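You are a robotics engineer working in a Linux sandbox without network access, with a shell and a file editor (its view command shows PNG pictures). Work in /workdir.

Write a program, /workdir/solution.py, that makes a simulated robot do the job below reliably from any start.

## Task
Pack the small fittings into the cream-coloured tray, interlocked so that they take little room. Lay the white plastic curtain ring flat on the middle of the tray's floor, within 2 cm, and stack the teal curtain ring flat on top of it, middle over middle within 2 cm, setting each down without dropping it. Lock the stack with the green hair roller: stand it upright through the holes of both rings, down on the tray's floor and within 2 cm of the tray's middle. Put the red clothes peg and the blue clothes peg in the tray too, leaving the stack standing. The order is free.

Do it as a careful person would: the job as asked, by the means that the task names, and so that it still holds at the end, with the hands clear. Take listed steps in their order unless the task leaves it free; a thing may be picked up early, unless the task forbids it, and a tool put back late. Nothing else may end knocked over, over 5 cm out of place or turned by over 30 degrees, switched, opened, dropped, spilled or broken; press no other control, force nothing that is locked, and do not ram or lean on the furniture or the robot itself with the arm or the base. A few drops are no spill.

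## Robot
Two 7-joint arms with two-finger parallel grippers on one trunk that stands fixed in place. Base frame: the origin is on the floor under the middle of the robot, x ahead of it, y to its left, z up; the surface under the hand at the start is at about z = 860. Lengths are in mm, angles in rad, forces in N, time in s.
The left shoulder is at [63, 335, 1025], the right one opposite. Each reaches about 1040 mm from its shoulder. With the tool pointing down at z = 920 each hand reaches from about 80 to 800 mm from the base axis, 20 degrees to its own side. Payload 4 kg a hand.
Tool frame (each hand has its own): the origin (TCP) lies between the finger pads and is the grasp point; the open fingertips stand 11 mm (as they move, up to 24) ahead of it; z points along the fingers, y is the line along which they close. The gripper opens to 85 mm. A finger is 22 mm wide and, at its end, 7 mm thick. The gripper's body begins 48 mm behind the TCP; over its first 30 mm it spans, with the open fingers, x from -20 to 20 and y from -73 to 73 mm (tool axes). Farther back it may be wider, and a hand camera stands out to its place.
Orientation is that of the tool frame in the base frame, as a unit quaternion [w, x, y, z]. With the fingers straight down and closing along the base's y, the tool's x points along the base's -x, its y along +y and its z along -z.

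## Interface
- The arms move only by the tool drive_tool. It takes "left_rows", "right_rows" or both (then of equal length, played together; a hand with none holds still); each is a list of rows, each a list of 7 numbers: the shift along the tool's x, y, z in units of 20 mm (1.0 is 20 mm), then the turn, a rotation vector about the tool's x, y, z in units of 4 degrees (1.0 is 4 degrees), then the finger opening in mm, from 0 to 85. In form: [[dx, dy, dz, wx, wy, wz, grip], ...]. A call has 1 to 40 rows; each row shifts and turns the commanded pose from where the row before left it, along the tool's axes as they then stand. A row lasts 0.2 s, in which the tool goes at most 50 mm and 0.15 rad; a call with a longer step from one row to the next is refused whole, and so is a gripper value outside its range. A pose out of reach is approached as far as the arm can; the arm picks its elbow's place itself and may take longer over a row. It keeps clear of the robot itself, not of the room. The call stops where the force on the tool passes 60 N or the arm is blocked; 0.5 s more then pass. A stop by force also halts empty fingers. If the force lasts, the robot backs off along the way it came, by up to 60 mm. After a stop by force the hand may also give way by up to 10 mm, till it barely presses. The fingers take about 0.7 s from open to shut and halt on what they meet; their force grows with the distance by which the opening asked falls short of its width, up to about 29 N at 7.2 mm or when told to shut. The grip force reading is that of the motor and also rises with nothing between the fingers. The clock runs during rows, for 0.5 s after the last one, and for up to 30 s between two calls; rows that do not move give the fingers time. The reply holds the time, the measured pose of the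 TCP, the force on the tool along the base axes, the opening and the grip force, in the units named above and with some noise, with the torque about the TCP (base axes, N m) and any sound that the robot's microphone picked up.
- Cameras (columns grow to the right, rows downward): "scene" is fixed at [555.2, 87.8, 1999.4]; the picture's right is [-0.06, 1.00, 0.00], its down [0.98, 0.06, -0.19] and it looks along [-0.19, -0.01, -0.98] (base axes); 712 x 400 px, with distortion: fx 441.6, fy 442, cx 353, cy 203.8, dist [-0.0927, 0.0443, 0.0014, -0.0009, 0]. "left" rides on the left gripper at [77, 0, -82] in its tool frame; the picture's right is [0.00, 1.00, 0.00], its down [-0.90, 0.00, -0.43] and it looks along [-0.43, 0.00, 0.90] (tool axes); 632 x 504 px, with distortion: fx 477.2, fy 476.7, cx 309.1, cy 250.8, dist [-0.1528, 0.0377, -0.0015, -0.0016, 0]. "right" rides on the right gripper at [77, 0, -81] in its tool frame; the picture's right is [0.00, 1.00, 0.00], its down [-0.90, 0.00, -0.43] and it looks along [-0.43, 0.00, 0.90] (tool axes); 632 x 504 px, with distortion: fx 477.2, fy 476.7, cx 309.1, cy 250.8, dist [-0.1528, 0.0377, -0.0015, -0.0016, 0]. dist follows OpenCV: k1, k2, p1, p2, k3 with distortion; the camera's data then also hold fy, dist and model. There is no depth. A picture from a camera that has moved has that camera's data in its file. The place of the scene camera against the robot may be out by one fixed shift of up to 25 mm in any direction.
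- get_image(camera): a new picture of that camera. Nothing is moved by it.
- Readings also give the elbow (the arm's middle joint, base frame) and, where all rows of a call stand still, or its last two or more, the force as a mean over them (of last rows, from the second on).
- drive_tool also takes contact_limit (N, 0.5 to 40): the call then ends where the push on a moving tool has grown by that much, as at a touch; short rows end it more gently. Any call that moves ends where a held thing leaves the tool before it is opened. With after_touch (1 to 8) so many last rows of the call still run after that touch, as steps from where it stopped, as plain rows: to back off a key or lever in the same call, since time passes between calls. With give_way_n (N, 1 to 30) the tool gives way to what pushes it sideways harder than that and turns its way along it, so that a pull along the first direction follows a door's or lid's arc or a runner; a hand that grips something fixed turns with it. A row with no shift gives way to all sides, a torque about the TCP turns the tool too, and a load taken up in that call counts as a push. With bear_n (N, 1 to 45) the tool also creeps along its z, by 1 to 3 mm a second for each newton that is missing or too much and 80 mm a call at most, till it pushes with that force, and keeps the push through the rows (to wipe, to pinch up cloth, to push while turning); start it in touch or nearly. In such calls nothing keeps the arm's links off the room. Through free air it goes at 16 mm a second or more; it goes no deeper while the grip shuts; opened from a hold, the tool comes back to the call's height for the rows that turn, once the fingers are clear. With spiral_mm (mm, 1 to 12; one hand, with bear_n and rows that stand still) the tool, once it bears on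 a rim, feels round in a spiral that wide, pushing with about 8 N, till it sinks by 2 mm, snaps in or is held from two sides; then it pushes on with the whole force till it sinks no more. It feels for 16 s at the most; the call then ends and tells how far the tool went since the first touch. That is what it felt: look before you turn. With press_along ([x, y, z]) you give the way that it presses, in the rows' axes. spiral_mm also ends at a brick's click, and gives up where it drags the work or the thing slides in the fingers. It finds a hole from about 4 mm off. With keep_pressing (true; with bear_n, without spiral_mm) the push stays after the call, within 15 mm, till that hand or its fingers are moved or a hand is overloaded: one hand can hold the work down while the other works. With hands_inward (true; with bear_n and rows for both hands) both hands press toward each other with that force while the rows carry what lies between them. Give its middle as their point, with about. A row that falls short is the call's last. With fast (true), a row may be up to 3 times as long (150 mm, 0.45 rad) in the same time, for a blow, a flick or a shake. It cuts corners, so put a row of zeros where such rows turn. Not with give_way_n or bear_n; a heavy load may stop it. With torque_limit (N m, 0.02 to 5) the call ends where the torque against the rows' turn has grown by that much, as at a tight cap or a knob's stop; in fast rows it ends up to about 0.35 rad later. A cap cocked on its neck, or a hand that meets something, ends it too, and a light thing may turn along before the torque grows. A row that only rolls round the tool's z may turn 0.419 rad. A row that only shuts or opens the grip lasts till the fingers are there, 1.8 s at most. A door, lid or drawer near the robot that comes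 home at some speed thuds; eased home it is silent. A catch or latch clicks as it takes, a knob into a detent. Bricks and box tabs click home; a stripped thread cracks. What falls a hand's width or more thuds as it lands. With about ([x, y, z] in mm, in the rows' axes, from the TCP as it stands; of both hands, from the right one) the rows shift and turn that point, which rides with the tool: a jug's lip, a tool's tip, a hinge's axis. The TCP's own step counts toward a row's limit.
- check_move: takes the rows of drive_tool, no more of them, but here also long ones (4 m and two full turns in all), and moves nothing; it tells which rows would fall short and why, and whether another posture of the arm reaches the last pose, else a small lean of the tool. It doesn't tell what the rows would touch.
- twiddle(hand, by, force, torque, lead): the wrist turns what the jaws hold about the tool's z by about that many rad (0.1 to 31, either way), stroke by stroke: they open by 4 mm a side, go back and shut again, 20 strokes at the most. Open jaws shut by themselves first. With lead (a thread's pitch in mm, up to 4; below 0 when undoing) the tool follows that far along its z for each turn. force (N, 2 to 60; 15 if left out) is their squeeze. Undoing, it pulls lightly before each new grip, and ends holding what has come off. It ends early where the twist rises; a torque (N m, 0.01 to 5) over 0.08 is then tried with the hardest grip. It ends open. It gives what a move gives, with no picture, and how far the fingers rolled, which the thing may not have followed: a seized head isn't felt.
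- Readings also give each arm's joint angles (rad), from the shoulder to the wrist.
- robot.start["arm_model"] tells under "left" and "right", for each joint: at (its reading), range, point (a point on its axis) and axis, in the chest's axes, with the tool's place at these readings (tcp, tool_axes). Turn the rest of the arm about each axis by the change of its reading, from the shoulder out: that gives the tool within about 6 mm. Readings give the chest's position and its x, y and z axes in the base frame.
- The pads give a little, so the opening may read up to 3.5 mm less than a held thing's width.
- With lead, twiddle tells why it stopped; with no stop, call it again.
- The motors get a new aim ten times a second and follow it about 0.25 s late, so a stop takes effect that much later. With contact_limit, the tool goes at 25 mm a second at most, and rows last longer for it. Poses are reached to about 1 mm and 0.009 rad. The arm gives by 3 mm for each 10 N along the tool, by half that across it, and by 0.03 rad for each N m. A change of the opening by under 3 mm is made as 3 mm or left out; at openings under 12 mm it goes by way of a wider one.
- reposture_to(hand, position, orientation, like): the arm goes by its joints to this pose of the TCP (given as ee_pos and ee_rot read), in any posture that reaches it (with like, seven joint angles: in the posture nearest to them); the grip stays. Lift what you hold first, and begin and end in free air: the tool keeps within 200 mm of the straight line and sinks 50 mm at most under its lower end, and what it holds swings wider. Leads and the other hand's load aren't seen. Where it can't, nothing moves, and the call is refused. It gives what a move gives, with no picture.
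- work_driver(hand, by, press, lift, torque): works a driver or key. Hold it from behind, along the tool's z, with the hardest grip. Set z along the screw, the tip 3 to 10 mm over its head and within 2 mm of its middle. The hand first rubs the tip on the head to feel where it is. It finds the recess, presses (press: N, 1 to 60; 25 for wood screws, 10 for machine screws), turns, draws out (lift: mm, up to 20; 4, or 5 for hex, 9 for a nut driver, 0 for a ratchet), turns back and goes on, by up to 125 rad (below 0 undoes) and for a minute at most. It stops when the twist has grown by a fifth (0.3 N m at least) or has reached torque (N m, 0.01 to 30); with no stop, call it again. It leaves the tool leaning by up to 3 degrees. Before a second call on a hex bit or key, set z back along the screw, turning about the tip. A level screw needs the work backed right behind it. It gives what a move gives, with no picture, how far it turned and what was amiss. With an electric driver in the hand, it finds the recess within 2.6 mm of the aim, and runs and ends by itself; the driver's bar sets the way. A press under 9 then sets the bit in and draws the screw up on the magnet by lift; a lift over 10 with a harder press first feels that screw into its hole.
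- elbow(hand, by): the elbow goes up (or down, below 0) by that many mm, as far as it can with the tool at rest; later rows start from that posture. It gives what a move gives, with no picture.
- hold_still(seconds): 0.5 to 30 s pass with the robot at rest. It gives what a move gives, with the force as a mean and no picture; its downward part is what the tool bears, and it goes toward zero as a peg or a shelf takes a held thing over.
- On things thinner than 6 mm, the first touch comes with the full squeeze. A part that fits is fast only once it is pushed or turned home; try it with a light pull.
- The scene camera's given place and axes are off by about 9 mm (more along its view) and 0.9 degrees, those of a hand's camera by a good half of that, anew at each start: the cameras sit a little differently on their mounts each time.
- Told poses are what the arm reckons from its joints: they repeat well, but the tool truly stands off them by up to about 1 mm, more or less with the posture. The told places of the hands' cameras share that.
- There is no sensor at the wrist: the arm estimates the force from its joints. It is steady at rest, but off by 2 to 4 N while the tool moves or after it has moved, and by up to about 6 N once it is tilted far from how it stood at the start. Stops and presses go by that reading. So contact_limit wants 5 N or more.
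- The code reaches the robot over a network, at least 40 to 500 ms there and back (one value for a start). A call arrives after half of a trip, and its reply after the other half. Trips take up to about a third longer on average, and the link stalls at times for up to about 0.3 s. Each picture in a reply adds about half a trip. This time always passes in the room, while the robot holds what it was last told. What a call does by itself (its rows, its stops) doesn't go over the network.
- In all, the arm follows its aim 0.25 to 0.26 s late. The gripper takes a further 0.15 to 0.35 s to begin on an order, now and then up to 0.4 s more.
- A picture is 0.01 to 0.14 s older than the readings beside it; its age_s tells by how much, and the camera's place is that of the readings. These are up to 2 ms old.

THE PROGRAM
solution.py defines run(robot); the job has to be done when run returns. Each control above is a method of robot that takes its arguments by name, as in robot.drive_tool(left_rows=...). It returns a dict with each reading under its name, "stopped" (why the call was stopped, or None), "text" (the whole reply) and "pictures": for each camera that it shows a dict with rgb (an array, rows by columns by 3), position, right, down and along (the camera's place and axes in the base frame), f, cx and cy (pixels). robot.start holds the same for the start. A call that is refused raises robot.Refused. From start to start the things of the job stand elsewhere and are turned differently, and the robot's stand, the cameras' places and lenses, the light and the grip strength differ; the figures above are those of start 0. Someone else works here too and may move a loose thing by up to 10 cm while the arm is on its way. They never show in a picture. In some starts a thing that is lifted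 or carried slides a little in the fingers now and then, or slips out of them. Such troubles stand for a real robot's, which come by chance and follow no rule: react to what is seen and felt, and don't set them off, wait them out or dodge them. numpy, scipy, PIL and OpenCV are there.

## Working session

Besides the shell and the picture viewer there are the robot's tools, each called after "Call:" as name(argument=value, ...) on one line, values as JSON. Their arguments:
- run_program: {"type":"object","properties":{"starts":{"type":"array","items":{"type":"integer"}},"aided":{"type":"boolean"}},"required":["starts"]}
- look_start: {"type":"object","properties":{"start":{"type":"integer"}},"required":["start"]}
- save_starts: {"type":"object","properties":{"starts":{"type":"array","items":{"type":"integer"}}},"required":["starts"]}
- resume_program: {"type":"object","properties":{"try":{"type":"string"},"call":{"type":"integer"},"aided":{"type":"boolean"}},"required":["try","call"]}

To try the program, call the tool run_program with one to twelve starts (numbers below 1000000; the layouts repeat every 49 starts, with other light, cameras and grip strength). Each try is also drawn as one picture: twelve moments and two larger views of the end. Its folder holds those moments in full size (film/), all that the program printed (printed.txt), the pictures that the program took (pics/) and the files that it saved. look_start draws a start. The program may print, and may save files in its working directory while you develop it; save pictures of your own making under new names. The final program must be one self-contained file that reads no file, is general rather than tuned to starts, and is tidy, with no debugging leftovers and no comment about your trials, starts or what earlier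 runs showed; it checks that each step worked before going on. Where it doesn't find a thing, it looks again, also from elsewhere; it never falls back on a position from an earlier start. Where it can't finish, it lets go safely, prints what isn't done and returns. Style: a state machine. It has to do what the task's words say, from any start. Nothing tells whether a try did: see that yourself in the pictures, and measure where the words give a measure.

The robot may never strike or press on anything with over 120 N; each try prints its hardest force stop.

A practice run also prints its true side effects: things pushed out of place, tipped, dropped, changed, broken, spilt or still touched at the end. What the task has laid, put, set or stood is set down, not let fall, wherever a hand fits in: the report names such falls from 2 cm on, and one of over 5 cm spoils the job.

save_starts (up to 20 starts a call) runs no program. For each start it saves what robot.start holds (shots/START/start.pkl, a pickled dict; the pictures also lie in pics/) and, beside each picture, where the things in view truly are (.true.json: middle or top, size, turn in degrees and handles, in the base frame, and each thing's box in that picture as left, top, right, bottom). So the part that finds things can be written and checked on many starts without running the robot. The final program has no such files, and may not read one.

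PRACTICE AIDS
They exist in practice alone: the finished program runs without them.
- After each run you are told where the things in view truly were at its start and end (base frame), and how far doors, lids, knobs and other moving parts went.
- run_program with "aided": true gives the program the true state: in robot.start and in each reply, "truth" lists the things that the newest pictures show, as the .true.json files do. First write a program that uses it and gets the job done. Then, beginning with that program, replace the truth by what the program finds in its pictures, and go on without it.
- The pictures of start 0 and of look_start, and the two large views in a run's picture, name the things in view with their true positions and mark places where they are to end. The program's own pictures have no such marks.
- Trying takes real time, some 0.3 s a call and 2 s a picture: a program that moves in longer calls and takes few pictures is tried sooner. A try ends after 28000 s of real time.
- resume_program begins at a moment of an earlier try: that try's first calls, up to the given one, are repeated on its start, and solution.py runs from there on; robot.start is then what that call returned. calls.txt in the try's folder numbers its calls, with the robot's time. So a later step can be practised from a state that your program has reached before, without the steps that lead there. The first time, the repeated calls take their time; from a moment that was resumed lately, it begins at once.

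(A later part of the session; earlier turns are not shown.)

```bash
cd /workdir && cat src/40_find.py
```

```text
# ---------------------------------------------------------------- finding the things

WHITE, TEAL, ROLLER, RED, BLUE = "white ring", "teal ring", "hair roller", "red peg", "blue peg"
RINGS, PEGS = (WHITE, TEAL), (RED, BLUE)
ORDER = (*PEGS, *RINGS, ROLLER)

# Each colour against the table's, as log(green / red) + i log(blue / green).
TINTS = {WHITE: 0.09 + 0.16j, TEAL: 0.52 + 0.06j, ROLLER: 0.28 - 0.21j, RED: -0.95 - 0.07j, BLUE: 0.25 + 0.42j}
RING_RADIUS, RING_TUBE, RING_HEIGHT, RING_FACETS = 20.7, 6.0, 12.0, 14
ROLLER_RADIUS, ROLLER_BORE, ROLLER_HEIGHT, ROLLER_FACETS = 13.8, 7.4, 62.0, 16
PEG_LENGTH, PEG_HEIGHT = 72.0, 12.0
TRAY_RIM, TRAY_HALF, TRAY_FLOOR = TABLE + 45, np.array([82.0, 97.0]), TABLE + 4


@dataclass(frozen=True)
class Thing:
    """A thing as seen: its middle and its heading (a peg's nose, a corner of a ring or the roller).

    A fallen roller lies on its side, a fallen ring aslant on something.  Exact ones were measured closely."""
    name: str
    at: np.ndarray
    yaw: float = 0.0
    score: float = 0.0
    fallen: bool = False
    exact: bool = False


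def tints(rgb):
    """Greenness, blueness and lightness."""
    red, green, blue = np.moveaxis(np.log(rgb), -1, 0)
    return green - red, blue - green, (red + green + blue) / 3


def likeness(rgb, name):
    """How fully colours are a thing's own (1 at full), with or without the cast of the light round about."""
    green, blue, _ = tints(rgb)
    cast = [cv2.medianBlur(np.rint(np.clip(part, -0.3, 0.3) * 200 + 60).astype(np.uint8), 81) / 200 - 0.3
            for part in (green, blue)]
    ratios = np.array([green + 1j * blue, green - cast[0] + 1j * (blue - cast[1])]) / TINTS[name]
    return (ratios.real - np.abs(ratios.imag)).max(0)


def around(image, radius, count=16):
    """For each cell, the image's values at points on a circle round it."""
    pad = int(radius) + 1
    padded = np.pad(image, pad)
    steps = np.rint(radius * heading(np.arange(count) * 360 / count)[:, :2]).astype(int) + pad
    return np.array([padded[i:i + image.shape[0], j:j + image.shape[1]] for i, j in steps])


def summits(scores, least, apart):
    cells = np.argwhere((scores > least) & (scores == ndimage.maximum_filter(scores, apart)))
    return sorted(map(tuple, cells), key=lambda cell: -scores[cell])[:4]


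def spot_rings(view, sheet, name, z):
    """Bands of the ring's size and colour that stand out both inward and outward."""
    rgb, seen = view.colours(sheet.points(z))
    rgb = blur(rgb, 1.2)
    green, blue, light = tints(rgb)
    feature = green if name == TEAL else 0.5 * light + blue
    inner, band, outer = (around(feature, radius) for radius in (10.0, RING_RADIUS, 31.5))
    contrast = np.minimum(band - outer, band - inner + 0.15) * around(seen, 31.5)
    scores = np.sort(contrast, axis=0)[4] + 0.3 * contrast.mean(0)
    like = likeness(rgb, name)
    coloured = around((like > 0.35) & (like < 2.3), RING_RADIUS).mean(0) > 0.55
    return [Thing(name, sheet.point(cell, z), score=float(scores[cell]))
            for cell in summits(scores * coloured, 0.14, 15)]


def spot_standing_rollers(view, sheet, top):
    """Green discs of the roller's size with a black bore."""
    rgb, seen = view.colours(sheet.points(top))
    rgb = blur(rgb, 0.8)
    light, face = tints(rgb)[2], (ROLLER_RADIUS + ROLLER_BORE) / 2
    contrast = np.sort(around(light, face), axis=0)[2] - around(light, 4.5).max(0)
    coloured = around((likeness(rgb, ROLLER) > 0.35) & seen, face).mean(0) > 0.7
    return [Thing(ROLLER, sheet.point(cell, top - ROLLER_HEIGHT / 2), score=float(contrast[cell]))
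            for cell in summits(contrast * coloured, 0.5, 15)]


def long_shape(name):
    """The length of a peg or a lying roller, and its half widths at the tail and at the nose."""
    return (ROLLER_HEIGHT, 13.5, 13.5) if name == ROLLER else (PEG_LENGTH, 9.0, 4.5)


def patch_round(image, sheet, thing):
    """An image's values round a long thing, in rows from its tail to its nose."""
    points = thing.at + np.dstack(np.mgrid[-50:51, -28:29]) @ heading(np.array([thing.yaw, thing.yaw + 90]))
    return ndimage.map_coordinates(image, np.moveaxis(sheet.cells(points), -1, 0), order=1, mode="nearest")


def rate_long_thing(like, light, sheet, thing):
    """Head a guess the way that its outline fits best, and score the fit; a peg's taper counts extra."""
    length, tail, nose = long_shape(thing.name)
    along, across = np.mgrid[-50:51, -28:29]
    inside = np.minimum(length / 2 - np.abs(along), np.interp(along, (-length / 2, length / 2), (tail, nose)) - abs(across))
    shape, patch = np.clip(inside / 4 + 0.7, 0, 1).ravel(), patch_round(like, sheet, thing).ravel()
    ahead, behind = np.corrcoef(shape, patch)[0, 1], np.corrcoef(shape[::-1], patch)[0, 1]
    if max(ahead, behind) < 0.75 or np.median(patch_round(light, sheet, thing)[inside < -4]) < -1.3:
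        return thing
    return replace(thing, yaw=thing.yaw + 180 * (behind > ahead), score=max(ahead, behind) + 2 * abs(ahead - behind))


def without_bands(like):
    """Take out what runs far along y, as all does that shows beyond the table's front edge."""
    smooth = cv2.blur(np.maximum(like, 0).astype(np.float32), (15, 1))
    return like - ndimage.grey_opening(smooth, size=(1, 95))


def spot_long_things(view, sheet, name, z):
    """Patches of a peg's or a lying roller's colour and shape."""
    rgb, seen = view.colours(sheet.points(z))
    rgb = blur(rgb, 0.7)
    light = tints(rgb)[2]
    like = without_bands(likeness(rgb, name) * seen * ndimage.binary_dilation(light > -2.1, iterations=3))
    border = ~ndimage.binary_erosion(seen, iterations=3)
    length, tail, _ = long_shape(name)
    things = []
    for least in (0.42, 0.6) if name == ROLLER else (0.15, 0.28, 0.42, 0.6):
        labels, _ = ndimage.label(ndimage.binary_closing(like > least, iterations=2))
        for label in np.setdiff1d(np.flatnonzero(np.bincount(labels.ravel()) > 400), np.r_[0, labels[border]]):
            points = sheet.point(np.argwhere(labels == label), z)
            middle = points.mean(0)
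            way = np.linalg.eigh(np.cov(points.T))[1][:, -1]
            ends = np.percentile((points - middle) @ way, [0.5, 99.5])
            sides = np.percentile((points - middle) @ np.cross(UP, way), [1, 99])
            if -9 < np.ptp(ends) - length < 18 and np.ptp(sides) < 2 * tail + 12:
                guess = Thing(name, middle + way * ends.mean(), bearing(way), fallen=name == ROLLER)
                things.append(rate_long_thing(np.clip(like / least - 0.5, 0, 1), light, sheet, guess))
    things = sorted((thing for thing in things if thing.score), key=lambda thing: -thing.score)
    return [thing for i, thing in enumerate(things) if all(gap(thing.at, other.at) > 20 for other in things[:i])]


def spot(view, name, middle, half, base=TABLE):
    """Whatever looks like the named thing in a square round a point, lying at a height."""
    sheet = Sheet(middle, half, 1.0)
    if name in RINGS:
        return spot_rings(view, sheet, name, base + RING_HEIGHT / 2)
    if name in PEGS:
        return spot_long_things(view, sheet, name, base + PEG_HEIGHT / 2 + 1)
    return spot_standing_rollers(view, sheet, base + ROLLER_HEIGHT) or spot_long_things(view, sheet, name, base + 12)


# Outlines are traced along lines that cross them, and fitted with a circle.

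ANGLES = np.arange(0.0, 360.0, 1.5)
FEATURES = {WHITE: lambda rgb: np.sqrt(rgb[..., 2]) - 0.85 * np.sqrt(rgb[..., 0]),
            TEAL: lambda rgb: rgb[..., 1] - rgb[..., 0],
            "dark": lambda rgb: -rgb[..., :2].mean(-1)}


def trace(view, feature, middle, radius, tube, reach, either_way=False):
    """How far outside the outline of a level hoop the edge lies, all round.

    Returns the outward directions, the distances and the edges' strengths."""
    spine = middle + radius * heading(ANGLES)
    outward = unit(np.cross(spine - view.at, heading(ANGLES + 90)))
    offsets = np.linspace(-reach, reach, 41)
    rgb, seen = view.colours(spine[:, None] + outward[:, None] * (tube + offsets)[:, None])
    pixel = np.linalg.norm(middle - view.at) / view.focal[0]
    fall = -ndimage.gaussian_filter(feature(rgb), (1.0, pixel * 20 / reach), (0, 1), mode=("wrap", "nearest"))
    fall = np.abs(fall) if either_way else fall
    strength = fall.max(1)
    weights = np.maximum(fall - 0.6 * strength[:, None], 0) * (np.abs(offsets - offsets[fall.argmax(1), None]) < 4 * pixel)
    return outward, weights @ offsets / (weights.sum(1) + 1e-9), np.maximum(strength, 0) * seen.all(1)


def robust_fit(design, distance, sure, reach):
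    """A linear fit to traced edges that heeds stray ones less and less; returns it with its errors."""
    weights = sure
    for scale in (0.5 * reach, 0.25 * reach, 0.12 * reach, 0.12 * reach):
        weighted = design.T * weights
        change = np.linalg.solve(weighted @ design + 1e-3 * np.eye(design.shape[1]), weighted @ distance)
        error = distance - design @ change
        weights = sure / (1 + (error / scale) ** 2)
    return change, error


@dataclass(frozen=True)
class Circle:
    middle: np.ndarray
    corner: float
    swell: float
    share: float


def fit_circle(views, feature, middle, radius, tube=0.0, facets=0, reaches=(4.0, 2.0, 1.5)):
    """Fit a round outline; its height too where there are several views.

    A faceted outline also gives the bearing of one of its corners.  The share tells
    how much of the whole outline was found where the fit has it."""
    middle, swell, free = np.array(middle, float), 0.0, 3 if len(views) > 1 else 2
    ripple = np.tile(heading(facets * ANGLES)[:, :2] * bool(facets), (len(views), 1))
    for reach in reaches:
        outward, distance, strength = map(np.concatenate, zip(
            *(trace(view, feature, middle, radius + swell, tube, reach) for view in views)))
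        sure = np.minimum(strength / (np.percentile(strength, 80) + 1e-9), 1) ** 2
        change, error = robust_fit(np.c_[outward[:, :free], np.ones(len(outward)), ripple], distance, sure, reach)
        middle[:free] += change[:free]
        swell += change[free]
    share = float(np.mean((np.abs(error) < 0.5) & (sure > 0.1)))
    return Circle(middle, bearing(change[-2:]) / max(facets, 1), float(swell), share)


def seam_depths(view, feature, middle, corners):
    """How much a ring's colour gives way at each corner of its outline; its gap lies at one of them."""
    lifts = np.radians(np.linspace(0, 65, 8))[:, None, None]
    angles = np.arange(0.0, 360.0, 0.5)
    skin = middle + (RING_RADIUS + RING_TUBE * np.cos(lifts)) * heading(angles) + RING_TUBE * np.sin(lifts) * UP
    rgb, seen = view.colours(skin)
    colour = ndimage.gaussian_filter1d(feature(rgb), 1.2, mode="wrap")
    dip = (np.minimum(np.roll(colour, 8, 1), np.roll(colour, -8, 1)) - colour) * seen / np.percentile(colour, 75)
    dip = ndimage.maximum_filter1d(np.sort(dip, axis=0)[-4:].mean(0), 11, mode="wrap")
    return dip[(corners * 2).astype(int) % len(angles)]


def measure(views, thing):
    """Measure a ring or a standing roller exactly; None where its outline isn't there.

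    A ring is six-sided to the touch, with a corner at its gap; where that is faint, a known heading decides."""
    if thing.name in RINGS:
        feature = FEATURES[thing.name]
        ring = fit_circle(views, feature, thing.at, RING_RADIUS, RING_TUBE, RING_FACETS, (7.0, 4.0, 2.0, 1.5))
        if ring.share < 0.4 or not -2.2 < ring.swell < 1.5:
            return None
        corners = (ring.corner + np.arange(RING_FACETS) * 360 / RING_FACETS) % 360
        odds = np.mean([seam_depths(view, feature, ring.middle, corners) for view in views], axis=0)
        odds -= thing.exact * 0.15 * np.minimum(np.abs(wrap(corners - thing.yaw, 60)) / 7, 1) ** 2
        return replace(thing, at=ring.middle, yaw=float(corners[odds.argmax()]), exact=True)
    bore = fit_circle(views, FEATURES["dark"], thing.at + UP * ROLLER_HEIGHT / 2, ROLLER_BORE)
    if bore.share < 0.6 or abs(bore.swell) > 1.2:
        return None
    rim = fit_circle(views[-1:], FEATURES["dark"], bore.middle, ROLLER_RADIUS, 0, ROLLER_FACETS, reaches=(1.2,))
    yaw = thing.yaw + wrap(rim.corner - thing.yaw, 360 / ROLLER_FACETS)
    return replace(thing, at=bore.middle - UP * ROLLER_HEIGHT / 2, yaw=yaw, exact=True)


def fit_held_roller(view, foot, axes):
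    """Settle a guess of the held roller onto its foot's near edge, its head's far edge and its bore.

    It may have slid and swung between the pads.  Returns the share of the edges found, the foot and the axes."""
    for reach in (4.0, 3.0, 1.5, 1.2):
        local = view.seen_from(foot, axes)
        near, hinge = heading(ANGLES) @ unit(at_height(local.at, 0)), local.tool.axes[:, 1]
        edges = []
        for z, radius, arc, either_way in ((0.0, ROLLER_RADIUS, near > 0.2, False),
                                           (ROLLER_HEIGHT, ROLLER_RADIUS, near < -0.75, True),
                                           (ROLLER_HEIGHT, ROLLER_BORE, near > -2, False)):
            outward, distance, strength = trace(local, FEATURES["dark"], UP * z, radius, 0, reach, either_way)
            swing = np.cross(hinge, UP * z + radius * heading(ANGLES) - local.tool.at) * np.radians(1)
            sure = np.minimum(strength / (np.percentile(strength[arc], 60) + 1e-9), 1) ** 2 / arc.sum()
            edges.append(np.c_[outward, (outward * swing).sum(1), distance, sure][arc])
        table = np.concatenate(edges)
        change, _ = robust_fit(table[:, :4], table[:, 4], table[:, 5], reach)
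        spin = Rotation.from_rotvec(view.tool.axes[:, 1] * change[3], degrees=True).as_matrix()
        foot, axes = view.tool.at + spin @ (foot - view.tool.at) + axes @ change[:3], spin @ axes
    near, far, bore = (np.mean(np.abs(edge[:, 4] - edge[:, :4] @ change) < 0.35) for edge in edges)
    return 0.45 * near + 0.2 * far + 0.35 * bore, foot, axes


def locate_held_roller(view, foot, axes):
    """The held roller's foot and axes in the tool's frame, from a guess of them; None if it isn't made out."""
    view, tool = copy(view), view.tool
    view.opening = OPEN
    share, foot, axes = max((fit_held_roller(view, tool.at + tool.axes @ foot + ahead * heading(tool.yaw) - down * UP,
                                             tool.axes @ axes)
                             for ahead, down in product((0, 4, -4, 8, -8), (0, 5, 10))), key=lambda fit: fit[0])
    debug("held", share)
    return ((foot - tool.at) @ tool.axes, tool.axes.T @ axes) if share > 0.72 else None


# The tray is known by its light rim.

def tray_outline(middle, yaw):
    """Points along the straight parts of the rim, side by side."""
    steps = np.linspace(-0.85, 0.85, 40)
    ones = np.ones_like(steps)
    level = np.array([np.c_[ones, steps], np.c_[steps, ones], np.c_[-ones, steps], np.c_[steps, -ones]]) * TRAY_HALF
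    return at_height(middle, TRAY_RIM) + level @ heading(np.array([yaw, yaw + 90.0]))


def rim_map(views, sheet):
    """How much like a thin light line at the rim's height, and like the tray's floor, each cell is."""
    lines, floors, counts = np.zeros((3, sheet.count, sheet.count), np.float32)
    for view in views:
        rgb, seen = view.colours(sheet.points(TRAY_RIM))
        green, blue, light = tints(blur(rgb, 1.6 / sheet.step))
        xx, yy, xy = (cv2.Sobel(light, -1, i, j) / (2 * sheet.step) ** 2 for i, j in ((2, 0), (0, 2), (1, 1)))
        seen = ndimage.binary_erosion(seen, iterations=3)
        lines += seen * np.tanh(np.maximum(np.hypot((xx - yy) / 2, xy) - (xx + yy) / 2, 0) / 0.025)
        floors += seen * (np.hypot(green - 0.03, blue + 0.15) < 0.1)
        counts += seen
    return lines / np.maximum(counts, 1), floors / np.maximum(counts, 1), counts > 0


def fit_tray(views, tray):
    """Settle a guess onto the rim; None unless the rim is seen there on sides that cross."""
    sheet = Sheet(tray.at, 150, 1.0)
    lines, _, seen = rim_map(views, sheet)

    def along_rim(image, place):
        cells = sheet.cells(tray_outline(place, place[2]))
        return ndimage.map_coordinates(image, np.moveaxis(cells, -1, 0), order=1)

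    place = np.r_[tray.at[:2], tray.yaw]
    for sigma in (2.5, 1.0):
        soft = blur(lines, sigma)
        place = minimize(lambda p: -along_rim(soft, p).sum(), place, method="Nelder-Mead", options={
            "initial_simplex": np.vstack([place, place + sigma * np.eye(3)]), "xatol": 0.05, "fatol": 0.05}).x
    visible = along_rim(seen.astype(np.float32), place) > 0.99
    found = (along_rim(lines, place) > 0.35) & visible
    sides = found.mean(1)
    if found.sum() < 0.75 * visible.sum() or min(sides[::2].max(), sides[1::2].max()) < 0.3:
        return None
    return Thing("tray", at_height(place, TRAY_FLOOR), float(place[2]), float(found.mean()))


def find_tray(views, middle, half):
    """Search a square round a point for the tray."""
    sheet, stamp = Sheet(middle, half, 2.0), Sheet((0, 0), 130, 2.0)
    lines, floors, _ = rim_map(views, sheet)
    lines = blur(ndimage.maximum_filter(lines, 2), 0.8)
    guesses = []
    for yaw in np.arange(0.0, 180.0, 3.0):
        rim = np.zeros((stamp.count, stamp.count), np.float32)
        rim[tuple(np.rint(stamp.cells(tray_outline((0, 0), yaw))).astype(int).reshape(-1, 2).T)] = 1
        floor = (np.abs(stamp.points(0) @ turn(yaw))[..., :2] < TRAY_HALF - 6).all(-1).astype(np.float32)
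        scores = sum(cv2.filter2D(image, -1, weight * kernel / kernel.sum(), borderType=cv2.BORDER_CONSTANT)
                     for image, kernel, weight in ((lines, rim, 1.0), (floors, floor, 0.5)))
        cell = np.unravel_index(scores.argmax(), scores.shape)
        guesses.append(Thing("tray", sheet.point(cell, TRAY_FLOOR), yaw, float(scores[cell])))
    best = max(guesses, key=lambda guess: guess.score)
    return fit_tray(views, best) if best.score > 0.6 else None


# What stands in the hands' way.

def find_wall(first, second):
    """The y of the wall on the right: just past where two views cease to agree on the table's grain."""
    xs, ys = np.arange(270.0, 520.0), np.arange(-800.0, -440.0)
    points = np.stack(np.broadcast_arrays(xs, ys[:, None], TABLE), -1)
    (one, seen_one), (two, seen_two) = first.colours(points), second.colours(points)
    seen = seen_one & seen_two
    one, two = (np.sign(g - cv2.blur(g, (21, 1))) * seen for g in (grain(one), grain(two)))
    agreement = ndimage.uniform_filter1d((one * two).sum(1) / np.maximum(seen.sum(1), 60), 5)
    table = ndimage.binary_opening(agreement > 0.45 * np.percentile(agreement, 85), iterations=6)
    return float(ys[table.argmax()]) - 15 if table.any() else None


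def relief(views, sheet):
    """Points on what stands above the table, from views taken a little apart at one height.

    Also returns the points at which the table is bare."""
    first, layers = views[0], []
    for view in views:
        rgb, seen = view.colours(sheet.points(TABLE))
        logs = np.log(rgb)
        layers.append(np.dstack([np.tanh((blur(logs, 0.8) - blur(logs, 5.0)) / 0.06), seen]).astype(np.float32))
    slides = [(view.at - first.at)[:2] / sheet.step for view in views[1:]]
    stretches = np.arange(-24 // sheet.step, 45 // sheet.step) / np.linalg.norm(slides[0])
    costs = np.zeros((len(stretches), sheet.count, sheet.count), np.float32)
    for cost, stretch in zip(costs, stretches):
        for layer, (down, right) in zip(layers[1:], slides):
            moved = cv2.warpAffine(layer, np.array([[1, 0, right * stretch], [0, 1, down * stretch]]), layer.shape[:2])
            both = cv2.blur(moved[..., 3] * layers[0][..., 3], (9, 9)) > 0.999
            cost += np.where(both, blur(np.abs(moved - layers[0])[..., :3].mean(-1), 2.5) / len(slides), np.inf)
    known = np.isfinite(costs)
    usual = np.where(known, costs, 0).sum(0) / np.maximum(known.sum(0), 1)
    best = costs.argmin(0)
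    rivals = np.where(np.abs(np.arange(len(costs))[:, None, None] - best) > 2, costs, np.inf).min(0)
    sure = (costs.min(0) < np.minimum(0.6 * usual, 0.8 * rivals)) & (usual > 0.2) & known[stretches == 0][0]
    heights = TABLE + (first.at[2] - TABLE) * stretches[best] / (1 + stretches[best])
    steady = ndimage.maximum_filter(best, 3) - ndimage.minimum_filter(best, 3) <= 2
    raised = ndimage.binary_opening(sure & steady & (heights > TABLE + 16), np.ones((3, 3)))
    labels, _ = ndimage.label(raised)
    points = first.onto(sheet.points(TABLE), heights)
    solid = points[raised & (np.bincount(labels.ravel())[labels] > 40)]
    borne = cKDTree(solid[solid[:, 2] < TABLE + 60, :2]).query(solid[:, :2])[0] < 15
    return solid[borne | (solid[:, 2] < TABLE + 80)], points[sure & (np.abs(heights - TABLE) < 16)]
```

```bash
cd /workdir && cat src/50_scene.py src/60_hand.py
```

```text
# ---------------------------------------------------------------- what is known of the table

TABLE_FRONT = 180.0           # nothing lies nearer to the robot than this
NEAREST_WALL = -590.0         # the y to reckon with till the wall on the right has been seen
TAPERED = 0.97                # a peg's least score when it shows its taper


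def hand_blocks(opening):
    """The hand as blocks in the tool's frame: least x, most x, half width along y, front z, back z."""
    tip, half = tip_lead(opening), opening / 2
    return np.array([[-11, 11, half + 7.5, tip, tip - 7],                   # fingertips
                     [-12, 12, half + 14, tip - 7, tip - 42],               # fingers
                     [-20, 20, half + 30, tip - 43, tip - 58],              # knuckles
                     [-20, 20, min(max(half + 40, 60), 73), tip - 58, -78],
                     [-46, 46, 73, -78, -230],                              # body and wrist
                     [40, 115, 65, -60, -135],                              # camera
                     [-85, 85, 85, -250, -360]])                            # last arm joint


def is_long(thing):
    return thing.name in PEGS or (thing.name == ROLLER and thing.fallen)


def skin(thing):
    """Points on the top of a thing."""
    if thing.name == "tray":
        edge = np.linspace(-1, 1, 50)
        square = np.concatenate([np.c_[edge, np.full(50, side)] for side in (-1, 1)])
        level = np.concatenate([np.r_[square, square[:, ::-1]] * (TRAY_HALF + wall) for wall in (-3, 3)])
        return at_height(thing.at, TRAY_RIM) + level @ heading(np.array([thing.yaw, thing.yaw + 90]))
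    if is_long(thing):
        length, tail, nose = long_shape(thing.name)
        level = [(along * length, side * np.interp(along, (-0.5, 0.5), (tail, nose)))
                 for along, side in product(np.linspace(-0.5, 0.5, 17), (-1, 0, 1))]
        top = thing.at + UP * (12 if thing.name == ROLLER else PEG_HEIGHT / 2)
        return top + np.array(level) @ heading(np.array([thing.yaw, thing.yaw + 90]))
    radius, height = (14, ROLLER_HEIGHT) if thing.name == ROLLER else (27, RING_HEIGHT)
    return thing.at + UP * height / 2 + np.concatenate([r * heading(ANGLES[::6]) for r in (radius, radius / 2)])


def thinned(points, cell=3.0):
    return points[np.unique(np.rint(points / cell).astype(int), axis=0, return_index=True)[1]]


class Scene:
    """The tray, the fittings, the wall and the clutter, as last seen."""

    def __init__(self):
        self.tray, self.things, self.wall = None, {}, None
        self.missing = set(TINTS)           # never seen, or no longer where last seen
        self.dropped = set()                # these may lie any way up
        self.refuted = []                   # sightings that a closer look did not bear out
        self.clutter, self.bare = np.empty((0, 3)), np.empty((0, 3))

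    def note(self, thing):
        self.things[thing.name] = thing
        self.missing.discard(thing.name)

    def in_tray(self, points, inset=0.0):
        return (np.abs((points - self.tray.at) @ turn(self.tray.yaw))[..., :2] < TRAY_HALF - inset).all(-1)

    def ground(self, point):
        return TRAY_FLOOR if self.tray and self.in_tray(point) else TABLE

    def sightings(self, views, name, middle=None, half=330):
        """Where the views show the named thing, the best borne out first."""
        least = TAPERED if name in PEGS and (middle is None or name not in self.dropped) else 0.0
        found = [thing for view in views
                 for thing in spot(view, name, view.spot() if middle is None else middle, half,
                                   TABLE if middle is None else self.ground(middle))
                 if thing.at[0] > TABLE_FRONT and thing.score > least]

        def doubt(thing):
            refuted = sum(other.name == name and gap(thing.at, other.at) < 25 for other in self.refuted)
            support = sum(other.score for other in found if gap(thing.at, other.at) < 10)
            return refuted if middle is None else 0, thing.fallen, -thing.score - 0.2 * min(support, 3 * thing.score)

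        return sorted(found, key=doubt)

    def identify(self, views, name, middle):
        """The named thing as measured in views taken a little apart; None if they don't show it."""
        found, known = self.sightings(views, name, middle, 170), self.things.get(name)
        for thing in found[:6]:
            if known and known.exact and not is_long(thing) and gap(thing.at, known.at) < 10:
                thing = replace(known, at=at_height(thing.at, known.at[2]), fallen=False)
            if not is_long(thing) and (exact := measure(views, thing)):
                return exact
            same = [other for other in found if gap(thing.at, other.at) < 6]
            mean = replace(thing, at=np.mean([other.at for other in same], axis=0))
            if len(same) > 1 and is_long(thing):
                return mean
            if len(same) > 1 and name in RINGS and self.in_tray(thing.at, 20):
                return replace(mean, fallen=True)
        return None

    def covered(self, name):
        """Whether something that is packed later lies over the place where this thing was."""
        tops = [skin(self.things[other]) for other in ORDER[ORDER.index(name) + 1:] if other not in self.missing]
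        return any(cKDTree(top[:, :2]).query(skin(self.things[name])[:, :2])[0].min() < 6 for top in tops)

    def unknown(self, points):
        """Those of the points that are no part of the tray or of a fitting."""
        known = np.concatenate([skin(self.tray), *(skin(thing) for name, thing in self.things.items()
                                                   if name not in self.missing)])
        distance, nearest = cKDTree(known[:, :2]).query(points[:, :2])
        return points[((distance > 15) | (points[:, 2] > known[nearest, 2] + 30)) & ~self.in_tray(points, -8)]

    def map_clutter(self, views, middle):
        """Renew what is known of the other things round a point; what rises out of sight counts as tall."""
        raised, bare = relief(views, Sheet(middle, 175, 1.0))
        wide, _ = relief(views, Sheet(middle, 340, 2.0))
        cut_off = ~np.all([view.shows(wide + UP * 20) for view in views], axis=0)
        tall = self.unknown(wide[wide[:, 2] > TABLE + np.where(cut_off, 42, 100)])
        raised = np.r_[self.unknown(raised), tall, tall * [1, 1, 0] + UP * (TABLE + 105)]
        renewed = np.all([view.shows(self.clutter) for view in views], axis=0) & \
            (np.abs(views[0].onto(self.clutter, TABLE) - middle)[:, :2] < 160).all(1)
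        self.clutter = thinned(np.r_[self.clutter[~renewed], raised])
        self.bare = thinned(np.r_[self.bare, bare * [1, 1, 0]], 10.0)

    def obstacles(self, but=()):
        """Points in all that stands on the table."""
        tops = np.concatenate([self.clutter, skin(self.tray),
                               *(skin(thing) for name, thing in self.things.items() if name not in but)])
        tall = tops[tops[:, 2] > TABLE + 100]
        points = np.concatenate([tops - UP * z for z in range(0, 90, 15)] + [tall + UP * z for z in (40, 80, 120)])
        return thinned(points[points[:, 2] > TABLE])

    def free_spots(self, shoulder, but):
        """Places that were seen bare all round, those with most room and in easiest reach first."""
        grid = np.array(list(product(range(280, 500, 40), range(-440, 480, 40), [TABLE])))
        bare = cKDTree(self.bare[:, :2]).query_ball_point(grid[:, :2], 50, return_length=True)
        room = cKDTree(self.obstacles(but)[:, :2]).query(grid[:, :2])[0]
        cost = np.abs(np.linalg.norm((grid - shoulder)[:, :2], axis=1) - 380) - 2 * np.minimum(room, 170)
        free = (bare > 55) & (room > 60) & ~self.in_tray(grid) & (grid[:, 1] > self.wall + 200)
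        return grid[free][np.argsort(cost[free])[:8]]

    def room(self, pose, opening, obstacles):
        """The least distance from the hand to the obstacles and the wall."""
        x0, x1, half, front, back = hand_blocks(opening).T[..., None]
        local = (obstacles - pose.at) @ pose.axes
        x, y, z = local[(np.abs(local[:, :2]) < 140).all(1) & (local[:, 2] < 50)].T
        outside = np.array([np.maximum(x0 - x, x - x1), np.abs(y) - half, np.maximum(z - front, back - z)])
        distance = np.linalg.norm(np.maximum(outside, 0), axis=0) + np.minimum(outside.max(0), 0)
        a, b, c = pose.axes[1]
        rightmost = pose.at[1] + (np.minimum(a * x0, a * x1) - abs(b) * half + np.minimum(c * front, c * back)).min()
        return min(distance.min(initial=np.inf), rightmost - self.wall)

    def elbow_room(self, elbows):
        """How far elbows may yet go toward the wall, on which a cabinet hangs beside the robot."""
        wall = NEAREST_WALL if self.wall is None else self.wall
        return elbows[:, 1] - wall - np.interp(elbows[:, 0], (150, 230), (243, 135))


# ---------------------------------------------------------------- hands and grasps

CRUISE = TABLE + 260          # an empty hand clears everything on the table at this height
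CARRY = TABLE + 90            # a carried thing's underside clears all low things at this height
STEREO_BASE = 30.0
CAMERA = np.array([77.0, 0.0, -82.0])   # in the tool's frame
LEANS = [(0, 0)] + [(sign * pitch, 0) for pitch in (10, 20, 28) for sign in (1, -1)]
SIDE_LEANS = [(0, sign * roll) for roll in (7, 14) for sign in (1, -1)]
SLANT = 55.0                  # the lean at which a lying roller is taken to be stood up


@dataclass(frozen=True)
class Grasp:
    """A tool pose at a thing, the opening for it and the room that it leaves."""
    thing: Thing
    pose: Pose
    opening: float
    room: float = 0.0

    @property
    def hover(self):
        return self.pose.shifted(UP * max(CARRY - underside(self.thing), 40))

    def moved(self, at, yaw):
        """The same grasp with the thing standing elsewhere."""
        spin = yaw - self.thing.yaw
        pose = replace(self.pose, at=at + turn(spin) @ (self.pose.at - self.thing.at), yaw=self.pose.yaw + spin)
        return replace(self, thing=replace(self.thing, at=at, yaw=yaw), pose=pose)

    def stood_up(self):
        """The same grasp with a lying roller swung onto the end that the fingers point to."""
        pose = replace(self.pose, pitch=self.pose.pitch - 90)
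        middle = at_height(self.thing.at, underside(self.thing) + ROLLER_HEIGHT / 2)
        pose = replace(pose, at=middle + pose.axes @ self.pose.axes.T @ (self.pose.at - self.thing.at))
        return replace(self, thing=replace(self.thing, at=middle, fallen=False), pose=pose)


@dataclass(frozen=True)
class Grip:
    """How a kind of thing is held."""
    height: float       # of the thing
    width: float        # between the pads
    widths: tuple       # the least and the most that a good grip reads
    openings: tuple     # on the way down, the best first
    tips: float = 2.0   # height of the fingertips over its underside
    ahead: float = 0.0  # from its middle along its heading


def grip_of(thing):
    if thing.name in PEGS:
        return Grip(PEG_HEIGHT, 12.5, (8.0, 16.0), (30, 23), ahead=13.0)
    if thing.name in RINGS:
        return Grip(RING_HEIGHT, 54.0, (43.0, 56.0), (72, 64)) if thing.fallen else \
            Grip(RING_HEIGHT, 46.8, (44.0, 47.9), (64, 56))
    return Grip(24.2, 28.0, (22.0, 30.0), (46, 38), 2.5, 12.0) if thing.fallen else \
        Grip(ROLLER_HEIGHT, 24.2, (22.0, 24.9), (42, 35), 40.0)


def underside(thing):
    return thing.at[2] - grip_of(thing).height / 2


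def grasp_at(thing, yaw, lean, opening):
    """The grasp with this heading and lean whose lowest finger corner is at the proper height."""
    grip, pose = grip_of(thing), Pose(thing.at, yaw, *lean)
    x, y, z = pose.axes.T
    tips = underside(thing) + grip.tips + 11 * abs(x[2]) + (opening / 2 + 7) * abs(y[2])
    middle = at_height(thing.at + grip.ahead * heading(thing.yaw), underside(thing) + (grip.tips + grip.height) / 2)
    return Grasp(thing, replace(pose, at=middle + z * ((tips - middle[2]) / z[2] - tip_lead(grip.width))), opening)


class Hand(Arm):
    """An arm with its camera, which finds its way about the scene."""

    def __init__(self, robot, side, scene):
        super().__init__(robot, side)
        self.scene = scene
        self.outward = 1 if side == "left" else -1
        self.mount, self.table_colour = np.zeros(6), np.ones(3, np.float32)
        self.calibrated = False
        self.eye = None                     # a view in the tool's frame, to tell what a pose would show

    def look(self):
        picture = self.robot.get_image(camera=self.side)["pictures"][self.side]
        return View(picture, self.pose, self.width, self.mount, self.table_colour)

    def calibrate(self, views):
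        mount, agreeing = find_mount(views)
        self.calibrated = agreeing >= 40
        self.mount = mount if self.calibrated else np.zeros(6)
        self.table_colour = find_table_colour(views)
        for view in views:
            view.remount(self.mount)
            view.table_colour = self.table_colour
        self.eye = views[0].seen_from(views[0].tool.at, views[0].tool.axes)

    def post(self, x, y, yaw):
        """A pose at cruising height, given as for the left hand and mirrored for the right."""
        return Pose(np.array([x, y * self.outward, CRUISE]), yaw * self.outward)

    def unfold(self):
        """Leave the starting posture, whose elbow may lie near the wall, by way of the table's middle."""
        at = self.post(430, 100, 0).at if self.side == "right" else self.post(340, 330, 0).at
        twist = 180 + 135 * np.sign(self.twist_sign * self.joints[6])
        self.go(Pose(at, bearing(at - self.shoulder) + twist), grip=OPEN)

    def inside(self, pose, z):
        """A pose near this one at which the hand can turn freely, off the wall and the table's back."""
        line = at_height(pose.at - self.shoulder, 0)
        at = at_height(self.shoulder + unit(line) * np.clip(np.linalg.norm(line), 300, 470 if z < CRUISE else 560), z)
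        if self.scene.wall is not None:
            at[1] = max(at[1], self.scene.wall + 150)
        if z < CRUISE:
            at[0] = min(at[0], 500)
        swing = wrap(bearing(at - self.shoulder) - bearing(line))
        twist = np.clip(self.twist(pose) - swing, TWIST_MARGIN, 360 - TWIST_MARGIN)
        lean = (pose.pitch, pose.roll) if z < CRUISE else (0.0, 0.0)
        return Pose(at, bearing(at - self.shoulder) + twist, *lean)

    def clear_way(self, start, goal, opening, obstacles, least=8.0):
        return all(self.reaches(pose) and self.scene.room(pose, opening, obstacles) > least
                   for pose in self.path(start, goal, 30.0))

    def elbow_course(self, joints, poses):
        """On the way from a posture: the elbow's room at each pose, and how awkward the way is for the arm."""
        postures = self.course(joints, poses)
        room = self.scene.elbow_room(np.array([self.chain(posture)[0][3] for posture in postures]))
        past_end = (np.abs(postures) - self.joint_ends + 0.1).max()
        swivel = np.abs(postures[:, 2])
        return room, 0.1 * max(-room.min(), 0) + 10 * max(past_end, 0) + 0.5 * swivel.max() + swivel[-1]

    def roam(self, goal, step=40.0):
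        """Go a long way through free air, first setting the elbow, which drifts aside as the hand turns."""
        for _ in range(3):
            poses = self.way_to(goal, 20.0)
            room, awkward = self.elbow_course(self.joints, poses)
            if awkward > 0.5 or room.min() < 0:
                best = min((self.swivelled(angle) for angle in (0, 0.3, -0.3, 0.6, -0.6, 0.9, -0.9)),
                           key=lambda posture: self.elbow_course(posture, poses)[1])
                if self.elbow_course(best, poses)[1] < awkward - 0.3:
                    self.take_posture(best)
                    room, awkward = self.elbow_course(self.joints, poses)
            debug("elbow", room.min(), awkward)
            if room.min() > -8:
                break
            self.go(poses[np.argmax(room < -8)], step)
        self.go(goal, step)

    def travel(self, goal):
        """Bring the empty hand somewhere, over everything on the table."""
        if self.aim.at[2] < CARRY:
            self.go(self.aim.raised_to(CARRY + 15))
        self.go(self.inside(self.aim, CRUISE), grip=OPEN)
        self.roam(self.inside(goal, CRUISE))
        self.roam(goal)

    def shift(self, goal):
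        """Bring the empty hand to a pose nearby, directly if the way is clear."""
        if gap(self.aim.at, goal.at) < 130 and self.elbow_course(self.joints, self.way_to(goal))[1] < 1.0 and \
                self.clear_way(self.aim, goal, OPEN, self.scene.obstacles()):
            self.go(goal, grip=OPEN)
        else:
            self.travel(goal)

    def carry(self, goal):
        """Bring a held thing somewhere low over the table's front, where nothing tall stands."""
        z = max(self.aim.at[2], goal.at[2])
        self.go(self.inside(self.aim, z), 30.0)
        self.roam(self.inside(goal, z), 30.0)
        self.roam(goal, 30.0)

    def park(self):
        rest = self.post(260, 420, 180)
        if np.linalg.norm(self.aim.at - rest.at) > 10:
            self.travel(rest)

    def scan(self, point, variant=0):
        """Three views of a point and of what stands round it; later variants look from other sides."""
        wanted, weight = ((60 + 120 * variant) % 360, 0.6) if variant else (self.twist(self.aim), 0.15)
        round_about = np.concatenate([at_height(point, z) + 120 * heading(ANGLES[::8]) for z in (TABLE, TABLE + 70)])
        options = []
        for twist, back, pitch in product((35, 60, 90, 135, 180, 225, 270, 300, 325), range(50, 230, 30), (0, -20)):
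            yaw = bearing(point - self.shoulder) + twist
            first = Pose(at_height(point, CRUISE) - back * heading(yaw), yaw, pitch)
            poses = [first.shifted(STEREO_BASE * way) for way in (0, heading(yaw + 90), -heading(yaw))]
            if all(self.reaches(p) and self.scene.room(p, OPEN, np.empty((0, 3))) > 25 for p in poses):
                seen = np.all([self.eye.shows((round_about - p.at) @ p.axes) for p in poses], axis=0).mean()
                options.append((0.5 * back - pitch - 200 * seen + weight * abs(twist - wanted), poses))
        if not options:
            raise Trouble(f"the {self.side} hand can't get a view of the place")
        poses = min(options, key=lambda option: option[0])[1]
        self.travel(poses[0])
        views = [self.look()]
        for pose in poses[1:]:
            self.go(pose)
            views.append(self.look())
        return views

    def feel_down(self, goal, step):
        """Go down to a pose; returns whether something bore the hand up before it got there.

        The force is only an estimate, so a touch counts once it comes twice at one height."""
        last = np.inf
        while self.go(goal, step=step, touch=TOUCH):
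            if last - self.aim.at[2] < 1.5:
                return True
            last, step = self.aim.at[2], min(step, 1.5)
        return False

    def settle(self, goal, within=0.45):
        """Bring the hand very near a level place, though its joints stick and jump."""
        self.go(goal)
        for _ in range(2):
            error = at_height(goal.at - self.pose.at, 0)
            if np.linalg.norm(error) < within:
                break
            self.go(self.aim.shifted(error))
```

```bash
cd /workdir && sed -n 1,330p src/70_job.py
```

```text
# ---------------------------------------------------------------- the job

PEG_PLACE = 56.0              # from the tray's middle toward its ends
SURVEYS = ([(360, 380, 90), (440, 380, 90), (480, 300, 180), (430, 60, 90), (480, 230, 15)],
           [(300, 120, 180), (300, 400, 150), (540, 400, 60), (540, 90, 0), (450, 200, 270)])
MOST_SURVEYS, MOST_SEARCHES, MOST_TRIES, MOST_TROUBLES = 12, 3, 9, 25


class State(Enum):
    UNFOLD = auto()
    SURVEY = auto()
    CHECK = auto()
    CHOOSE = auto()
    INSPECT = auto()
    GRASP = auto()
    PLACE = auto()
    SQUARE = auto()
    INSERT = auto()
    STAND_UP = auto()
    PUT_ASIDE = auto()
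    RECOVER = auto()
    FINISH = auto()
    DONE = auto()


class Packer:
    """The state machine: each state is the method of its name, and returns the next state."""

    def __init__(self, robot):
        self.scene = Scene()
        self.hands = [Hand(robot, side, self.scene) for side in ("left", "right")]
        self.hand = self.hands[0]
        self.name = None                    # the thing in work
        self.in_the_way = False             # it has to leave the tray before the packing goes on
        self.held = None                    # its grasp, as it was made
        self.laid = set()                   # the things that were set down in the tray
        self.felt = []                      # headings and widths of the grips on the roller
        self.failed = []                    # tool poses that did not work
        self.squared = False
        self.tries, self.searches = dict.fromkeys(ORDER, 0), dict.fromkeys(ORDER, 0)
        self.surveys = self.troubles = 0

    def run(self):
        state = State.UNFOLD
        while state is not State.DONE:
            try:
                debug(state.name, self.name)
                state = getattr(self, state.name.lower())()
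            except Trouble as trouble:
                debug("trouble", trouble)
                print(f"{state.name.lower()}, {self.name or 'at the outset'}: {trouble}")
                self.troubles += 1
                state = State.DONE if self.troubles > MOST_TROUBLES + 3 else \
                    State.FINISH if self.troubles >= MOST_TROUBLES or state is State.FINISH else State.RECOVER
        left = [name for name in ORDER if not self.packed(name)]
        print("Not done: " + ", ".join(left) if left else "Done: the stack is locked and both pegs are in the tray.")

    # What is done, and where things belong.

    def packed(self, name):
        scene, things = self.scene, self.scene.things
        if scene.tray is None or name in scene.missing or things[name].fallen:
            return False
        thing = things[name]
        if name in PEGS:
            clear = min(gap(point, scene.tray.at) for point in skin(thing)) > 41 or self.packed(WHITE)
            return bool(scene.in_tray(skin(thing)).all() and clear)
        level = underside(thing) - TRAY_FLOOR
        if name == WHITE:
            return gap(thing.at, scene.tray.at) < (15 if TEAL in self.laid else 7) and abs(level) < 6
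        if name == TEAL:
            return self.packed(WHITE) and gap(thing.at, things[WHITE].at) < 6 and abs(level - RING_HEIGHT) < 6
        return self.packed(TEAL) and gap(thing.at, things[TEAL].at) < 5 and abs(level) < 6

    def places(self, thing):
        """The middles and headings with which a thing can be packed."""
        scene, tray = self.scene, self.scene.tray
        lift = UP * grip_of(thing).height / 2
        if thing.name in PEGS:
            ends = [tray.at + lift + side * PEG_PLACE * heading(tray.yaw + 90) for side in (1, -1)]
            others = [point for name in PEGS if name != thing.name and name in scene.things
                      for point in skin(scene.things[name])]
            free = max(ends, key=lambda end: min((gap(end, point) for point in others), default=0))
            ends = [end for end in ends if end is free or all(gap(end, point) > 60 for point in others)]
            return [(end, tray.yaw + spin) for end in ends for spin in (0, 180)]
        if thing.name == WHITE:
            return [(tray.at + lift, yaw) for yaw in range(0, 360, 20)]
        below = scene.things[WHITE if thing.name == TEAL else TEAL]
        level = TRAY_FLOOR + (RING_HEIGHT if thing.name == TEAL else 0)
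        return [(at_height(below.at, level) + lift, below.yaw + spin) for spin in range(0, 360, 60)]

    def places_aside(self, thing):
        """The middles and headings with which a thing can be laid on the table."""
        spots = list(self.scene.free_spots(self.hand.shoulder, but=(thing.name,)))
        if not thing.fallen and not self.scene.in_tray(thing.at):
            spots.append(at_height(thing.at, TABLE))
        return [(at + UP * grip_of(thing).height / 2, thing.yaw + spin) for at in spots for spin in range(0, 360, 30)]

    # Planning.

    def best(self, options, obstacles, follow_up=lambda grasp: True):
        """Of (grasp, cost) pairs, the one that leaves room and suits the arm best; None if there is none."""
        hand, rated = self.hand, []
        for grasp, cost in options:
            if hand.reaches(grasp.pose) and hand.reaches(grasp.hover):
                room = min(self.scene.room(grasp.pose, grasp.opening, obstacles),
                           self.scene.room(grasp.hover, OPEN, obstacles))
                cost += 3 * max(10 - room, 0) + 10 * max(2 - room, 0)
                cost += 0.02 * abs(hand.twist(grasp.pose) - hand.twist(hand.aim))
                cost += 15 * sum(gap(pose.at, grasp.pose.at) < 15 and abs(wrap(pose.yaw - grasp.pose.yaw)) < 20
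                                 for pose in self.failed)
                rated.append((cost, replace(grasp, room=room)))
        rated.sort(key=lambda pair: pair[0])
        return next((grasp for _, grasp in rated if grasp.room > -5 and follow_up(grasp)), None)

    def plan_placing(self, grasp, places, obstacles, follow_up=lambda grasp: True):
        release = grip_of(grasp.thing).width + 9
        return self.best([(replace(grasp.moved(at, yaw), opening=release), 0) for at, yaw in places],
                         obstacles, follow_up)

    def plan_standing_up(self, roller, obstacles):
        """A slanted grasp of a lying roller that leaves room to swing it upright where it is."""
        hand = self.hand

        def can_swing(grasp):
            stood = grasp.stood_up()
            ways = [(hand.inside(grasp.hover, CRUISE), grasp.hover), (grasp.hover, stood.hover),
                    (stood.hover, stood.pose), (stood.hover, hand.inside(stood.hover, CRUISE))]
            return grasp.room > 8 and all(hand.clear_way(*way, OPEN, obstacles) for way in ways)

        ends = [replace(roller, yaw=roller.yaw + spin) for spin in (0, 180)]
        options = [(grasp_at(end, end.yaw, (SLANT, 0), grip_of(end).openings[0]), 0) for end in ends]
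        return None if self.scene.in_tray(roller.at, -30) else self.best(options, obstacles, can_swing)

    def plan_grasp(self, thing):
        """The best grasp from which the thing can be brought where it has to go."""
        hand, openings = self.hand, grip_of(thing).openings
        obstacles = self.scene.obstacles(but=(thing.name,))
        if is_long(thing):
            if thing.fallen and (slanted := self.plan_standing_up(thing, obstacles)):
                return slanted
            turns = [(replace(thing, yaw=thing.yaw + skew), spin, abs(skew))
                     for skew in (0, 15, -15) for spin in (0, 180)]
        else:
            turned = replace(thing, yaw=self.roller_corner(thing)) if thing.name == ROLLER else thing
            turns = [(turned, spin, 0) for spin in range(0, 360, 20 if thing.fallen else 60)]
        leans = LEANS + (SIDE_LEANS if thing.name in PEGS else [])
        options = [(grasp_at(turned, turned.yaw + spin, lean, opening),
                    cost + 0.5 * abs(lean[0]) + abs(lean[1]) + 0.4 * (openings[0] - opening))
                   for (turned, spin, cost), lean, opening in product(turns, leans, openings)]
        places = self.places_aside(thing) if self.in_the_way or thing.fallen else self.places(thing)
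        at_places = self.scene.obstacles(but=(thing.name, *RINGS))

        def can_go_on(grasp):
            ways_out = (hand.inside(grasp.hover, z) for z in (grasp.hover.at[2], CRUISE))
            return all(hand.clear_way(grasp.hover, way, OPEN, obstacles, min(grasp.room - 1, 8)) for way in ways_out) \
                and self.plan_placing(grasp, places, at_places)

        grasp = self.best(options, obstacles, can_go_on)
        if grasp is None:
            raise Trouble("no grasp leaves room for the hand")
        return grasp

    def roller_corner(self, roller):
        """The roller is six-sided to the touch: the heading of a corner that fits the widths felt."""
        corners = np.arange(0.0, 60.0, 0.75)
        misfits = 0.007 * wrap(corners, 7.5) ** 2
        for age, (spin, width) in enumerate(reversed(self.felt)):
            off_flat = np.abs(wrap(spin - corners, 60))
            misfits += 0.7 ** age * (28 * np.cos(np.radians(30 - off_flat)) - width) ** 2
        return roller.yaw + corners[misfits.argmin()]

    def use_hand_for(self, *points):
        """Take the hand that has the shortest reach to make, and put the other out of its way."""
        def stretch(hand):
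            reaches = [gap(point, hand.shoulder) for point in points]
            return max(reaches) + 0.3 * reaches[0]

        self.hand, other = sorted(self.hands, key=stretch)
        other.park()

    # Steps that the states share.

    def renew(self, views, middle, names):
        """Renew the named things from a scan; those that have left the place count as missing."""
        scene = self.scene
        for name in reversed(names):
            seen = scene.identify(views, name, middle)
            known = None if name in scene.missing else scene.things[name]
            stayed = seen and known and gap(seen.at, known.at) < 8
            if known and scene.covered(name) and (seen is None or seen.fallen or (stayed and name == WHITE)):
                continue
            if seen:
                scene.note(replace(seen, at=at_height(seen.at, known.at[2])) if stayed and name in self.laid else seen)
            elif known and gap(known.at, middle) < 100:
                scene.missing.add(name)
                scene.refuted.append(known)

    def levelled(self, thing):
        """The thing at the nearest height at which things can lie there."""
        ground = self.scene.ground(thing.at)
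        off = min((ground + step - underside(thing) for step in (0, RING_HEIGHT, 2 * RING_HEIGHT)), key=abs)
        return replace(thing, at=thing.at + UP * off)

    def look_closely(self, thing):
        """Measure a thing that lies near its known place from where the hand is; None if it isn't there."""
        thing, view = self.levelled(thing), self.hand.look()
        found = [other for other in spot(view, thing.name, thing.at, 70, underside(thing))
                 if gap(other.at, thing.at) < 15 and not other.fallen]
        if thing.name in PEGS:
            return found[0] if found else None
        return measure([view], replace(thing, at=found[0].at) if found else thing)

    def hover_over(self):
        """Come over the thing and measure it there, till the grasp planned stands; None if it is gone."""
        hand, things = self.hand, self.scene.things
        grasp = self.plan_grasp(self.levelled(things[self.name]))
        for _ in range(4):
            hand.shift(grasp.hover)
            seen = None if grasp.thing.fallen else self.look_closely(things[self.name])
            if seen is None:
                return grasp if grasp.thing.fallen or self.tries[self.name] % 3 == 0 else None
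            things[self.name] = seen
            last, grasp = grasp, self.plan_grasp(seen)
            if gap(last.pose.at, grasp.pose.at) < 8 and abs(wrap(last.pose.yaw - grasp.pose.yaw)) < 10:
                return grasp
        hand.shift(grasp.hover)
        return grasp

    def holding(self):
        return self.held is not None and self.hand.width > 0.5 * grip_of(self.held.thing).width

    def keep_holding(self):
        if not self.holding():
            raise Trouble("it is no longer in the hand")

    def let_go(self, grasp):
        hand = self.hand
        hand.set_grip(grasp.opening)
        self.held = None
        hand.go(hand.aim.raised_to(max(grasp.hover.at[2], hand.aim.at[2] + 30)), step=15.0)

    def set_down(self, placing):
        """Lower the held thing till it bears, and only then open."""
        hand, pose = self.hand, placing.pose
        self.failed.append(pose)
        if not hand.feel_down(pose.shifted(UP * 12), 5.0):
            hand.settle(pose.shifted(UP * 10), 0.6)
            if not hand.feel_down(hand.aim.raised_to(pose.at[2] - 16), 1.5):
                raise Trouble("nothing bears it")
        high = hand.pose.at[2] - pose.at[2]
        debug("set down", high, hand.width)
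        if high > (20 if placing.thing.fallen or placing.thing.name == ROLLER else 10):
            raise Trouble("it came to rest too high")
        self.keep_holding()
        self.failed.pop()
        self.scene.note(placing.thing)
        self.let_go(placing)

    def carry_to(self, places, follow_up=lambda placing: True):
        placing = self.plan_placing(self.held, places, self.scene.obstacles(but=(self.name, *RINGS)), follow_up)
        if placing is None:
            raise Trouble("there is no room to set it down")
        debug("placing", placing)
        self.hand.carry(placing.hover)
        self.keep_holding()
        return placing

    def aim_at_ring(self, name, placing, side=0.0):
        """Measure the ring that the held thing goes onto from just beyond it; returns the new aim and the view."""
        ring, above = self.levelled(self.scene.things[name]), placing.pose.shifted(UP * 60)
        camera, sight = above.at + above.axes @ CAMERA, above.axes @ [-0.22, side, 1.0]
        self.hand.go(above.shifted(ring.at - camera - sight * (ring.at - camera)[2] / sight[2]))
        self.keep_holding()
        view = self.hand.look()
        seen = measure([view], ring)
        if seen is None:
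            raise Trouble(f"the {name} is not where it was")
        self.scene.note(seen)
        debug("aim", seen.at - ring.at, wrap(seen.yaw - ring.yaw, 60))
        yaw = placing.thing.yaw + wrap(seen.yaw - placing.thing.yaw, 60)
        return placing.moved(at_height(seen.at, placing.thing.at[2]), yaw), view

    def aim_roller(self, placing):
        """Measure the stack and the roller's seat in the fingers; returns the placing and the tool's pose for it."""
        held = self.held
        foot, axes = (held.thing.at - UP * ROLLER_HEIGHT / 2 - held.pose.at) @ held.pose.axes, held.pose.axes.T
        for side in (0.0, 0.2, -0.2):
            placing, view = self.aim_at_ring(TEAL, placing, side)
            if seat := locate_held_roller(view, foot, axes):
                debug("foot", seat[0] - foot)
                foot, axes = seat
                break
        tilt = np.degrees(np.arcsin((placing.pose.axes @ axes)[:, 2] @ heading(placing.pose.yaw)))
        pose = replace(placing.pose, pitch=placing.pose.pitch - (tilt if abs(tilt) > 1.5 else 0))
        return placing, replace(pose, at=at_height(placing.thing.at, TRAY_FLOOR) - pose.axes @ foot)

    def feel_through(self, pose, spread):
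        """Feel the roller down through both holes; while it stands on a ring, try the likeliest place left."""
        hand, offsets = self.hand, Sheet((0, 0), 5, 0.2).points(0.0)

        def near(offset, reach):
            return np.exp(-0.5 * ((offsets - at_height(offset, 0)) ** 2).sum(-1) / reach ** 2)

        chances, level, tries = near((0, 0), spread), 2 * RING_HEIGHT + 2, 8
        hand.go(pose.shifted(UP * 60))
        while tries:
            best = offsets.reshape(-1, 3)[blur(chances, 3.0).argmax()]
            hand.settle(pose.shifted(best + UP * (level + 3)))
            hand.feel_down(hand.aim.raised_to(pose.at[2] - 8), 1.5)
            self.keep_holding()
            last, touched = level, hand.pose.at - pose.at
            level, tries = touched[2], tries - 1
            debug("try", best[:2], touched)
            if level < RING_HEIGHT / 2:
                return True
            if level < 1.5 * RING_HEIGHT < last:
                chances, tries = near(touched, spread + 0.4), 14
            chances *= 1 - 0.95 * near(touched, 0.65)
            hand.go(hand.aim.shifted(UP * 3))
        return False

    # The states.

    def unfold(self):
        for hand in self.hands:
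            hand.unfold()
            hand.park()
```

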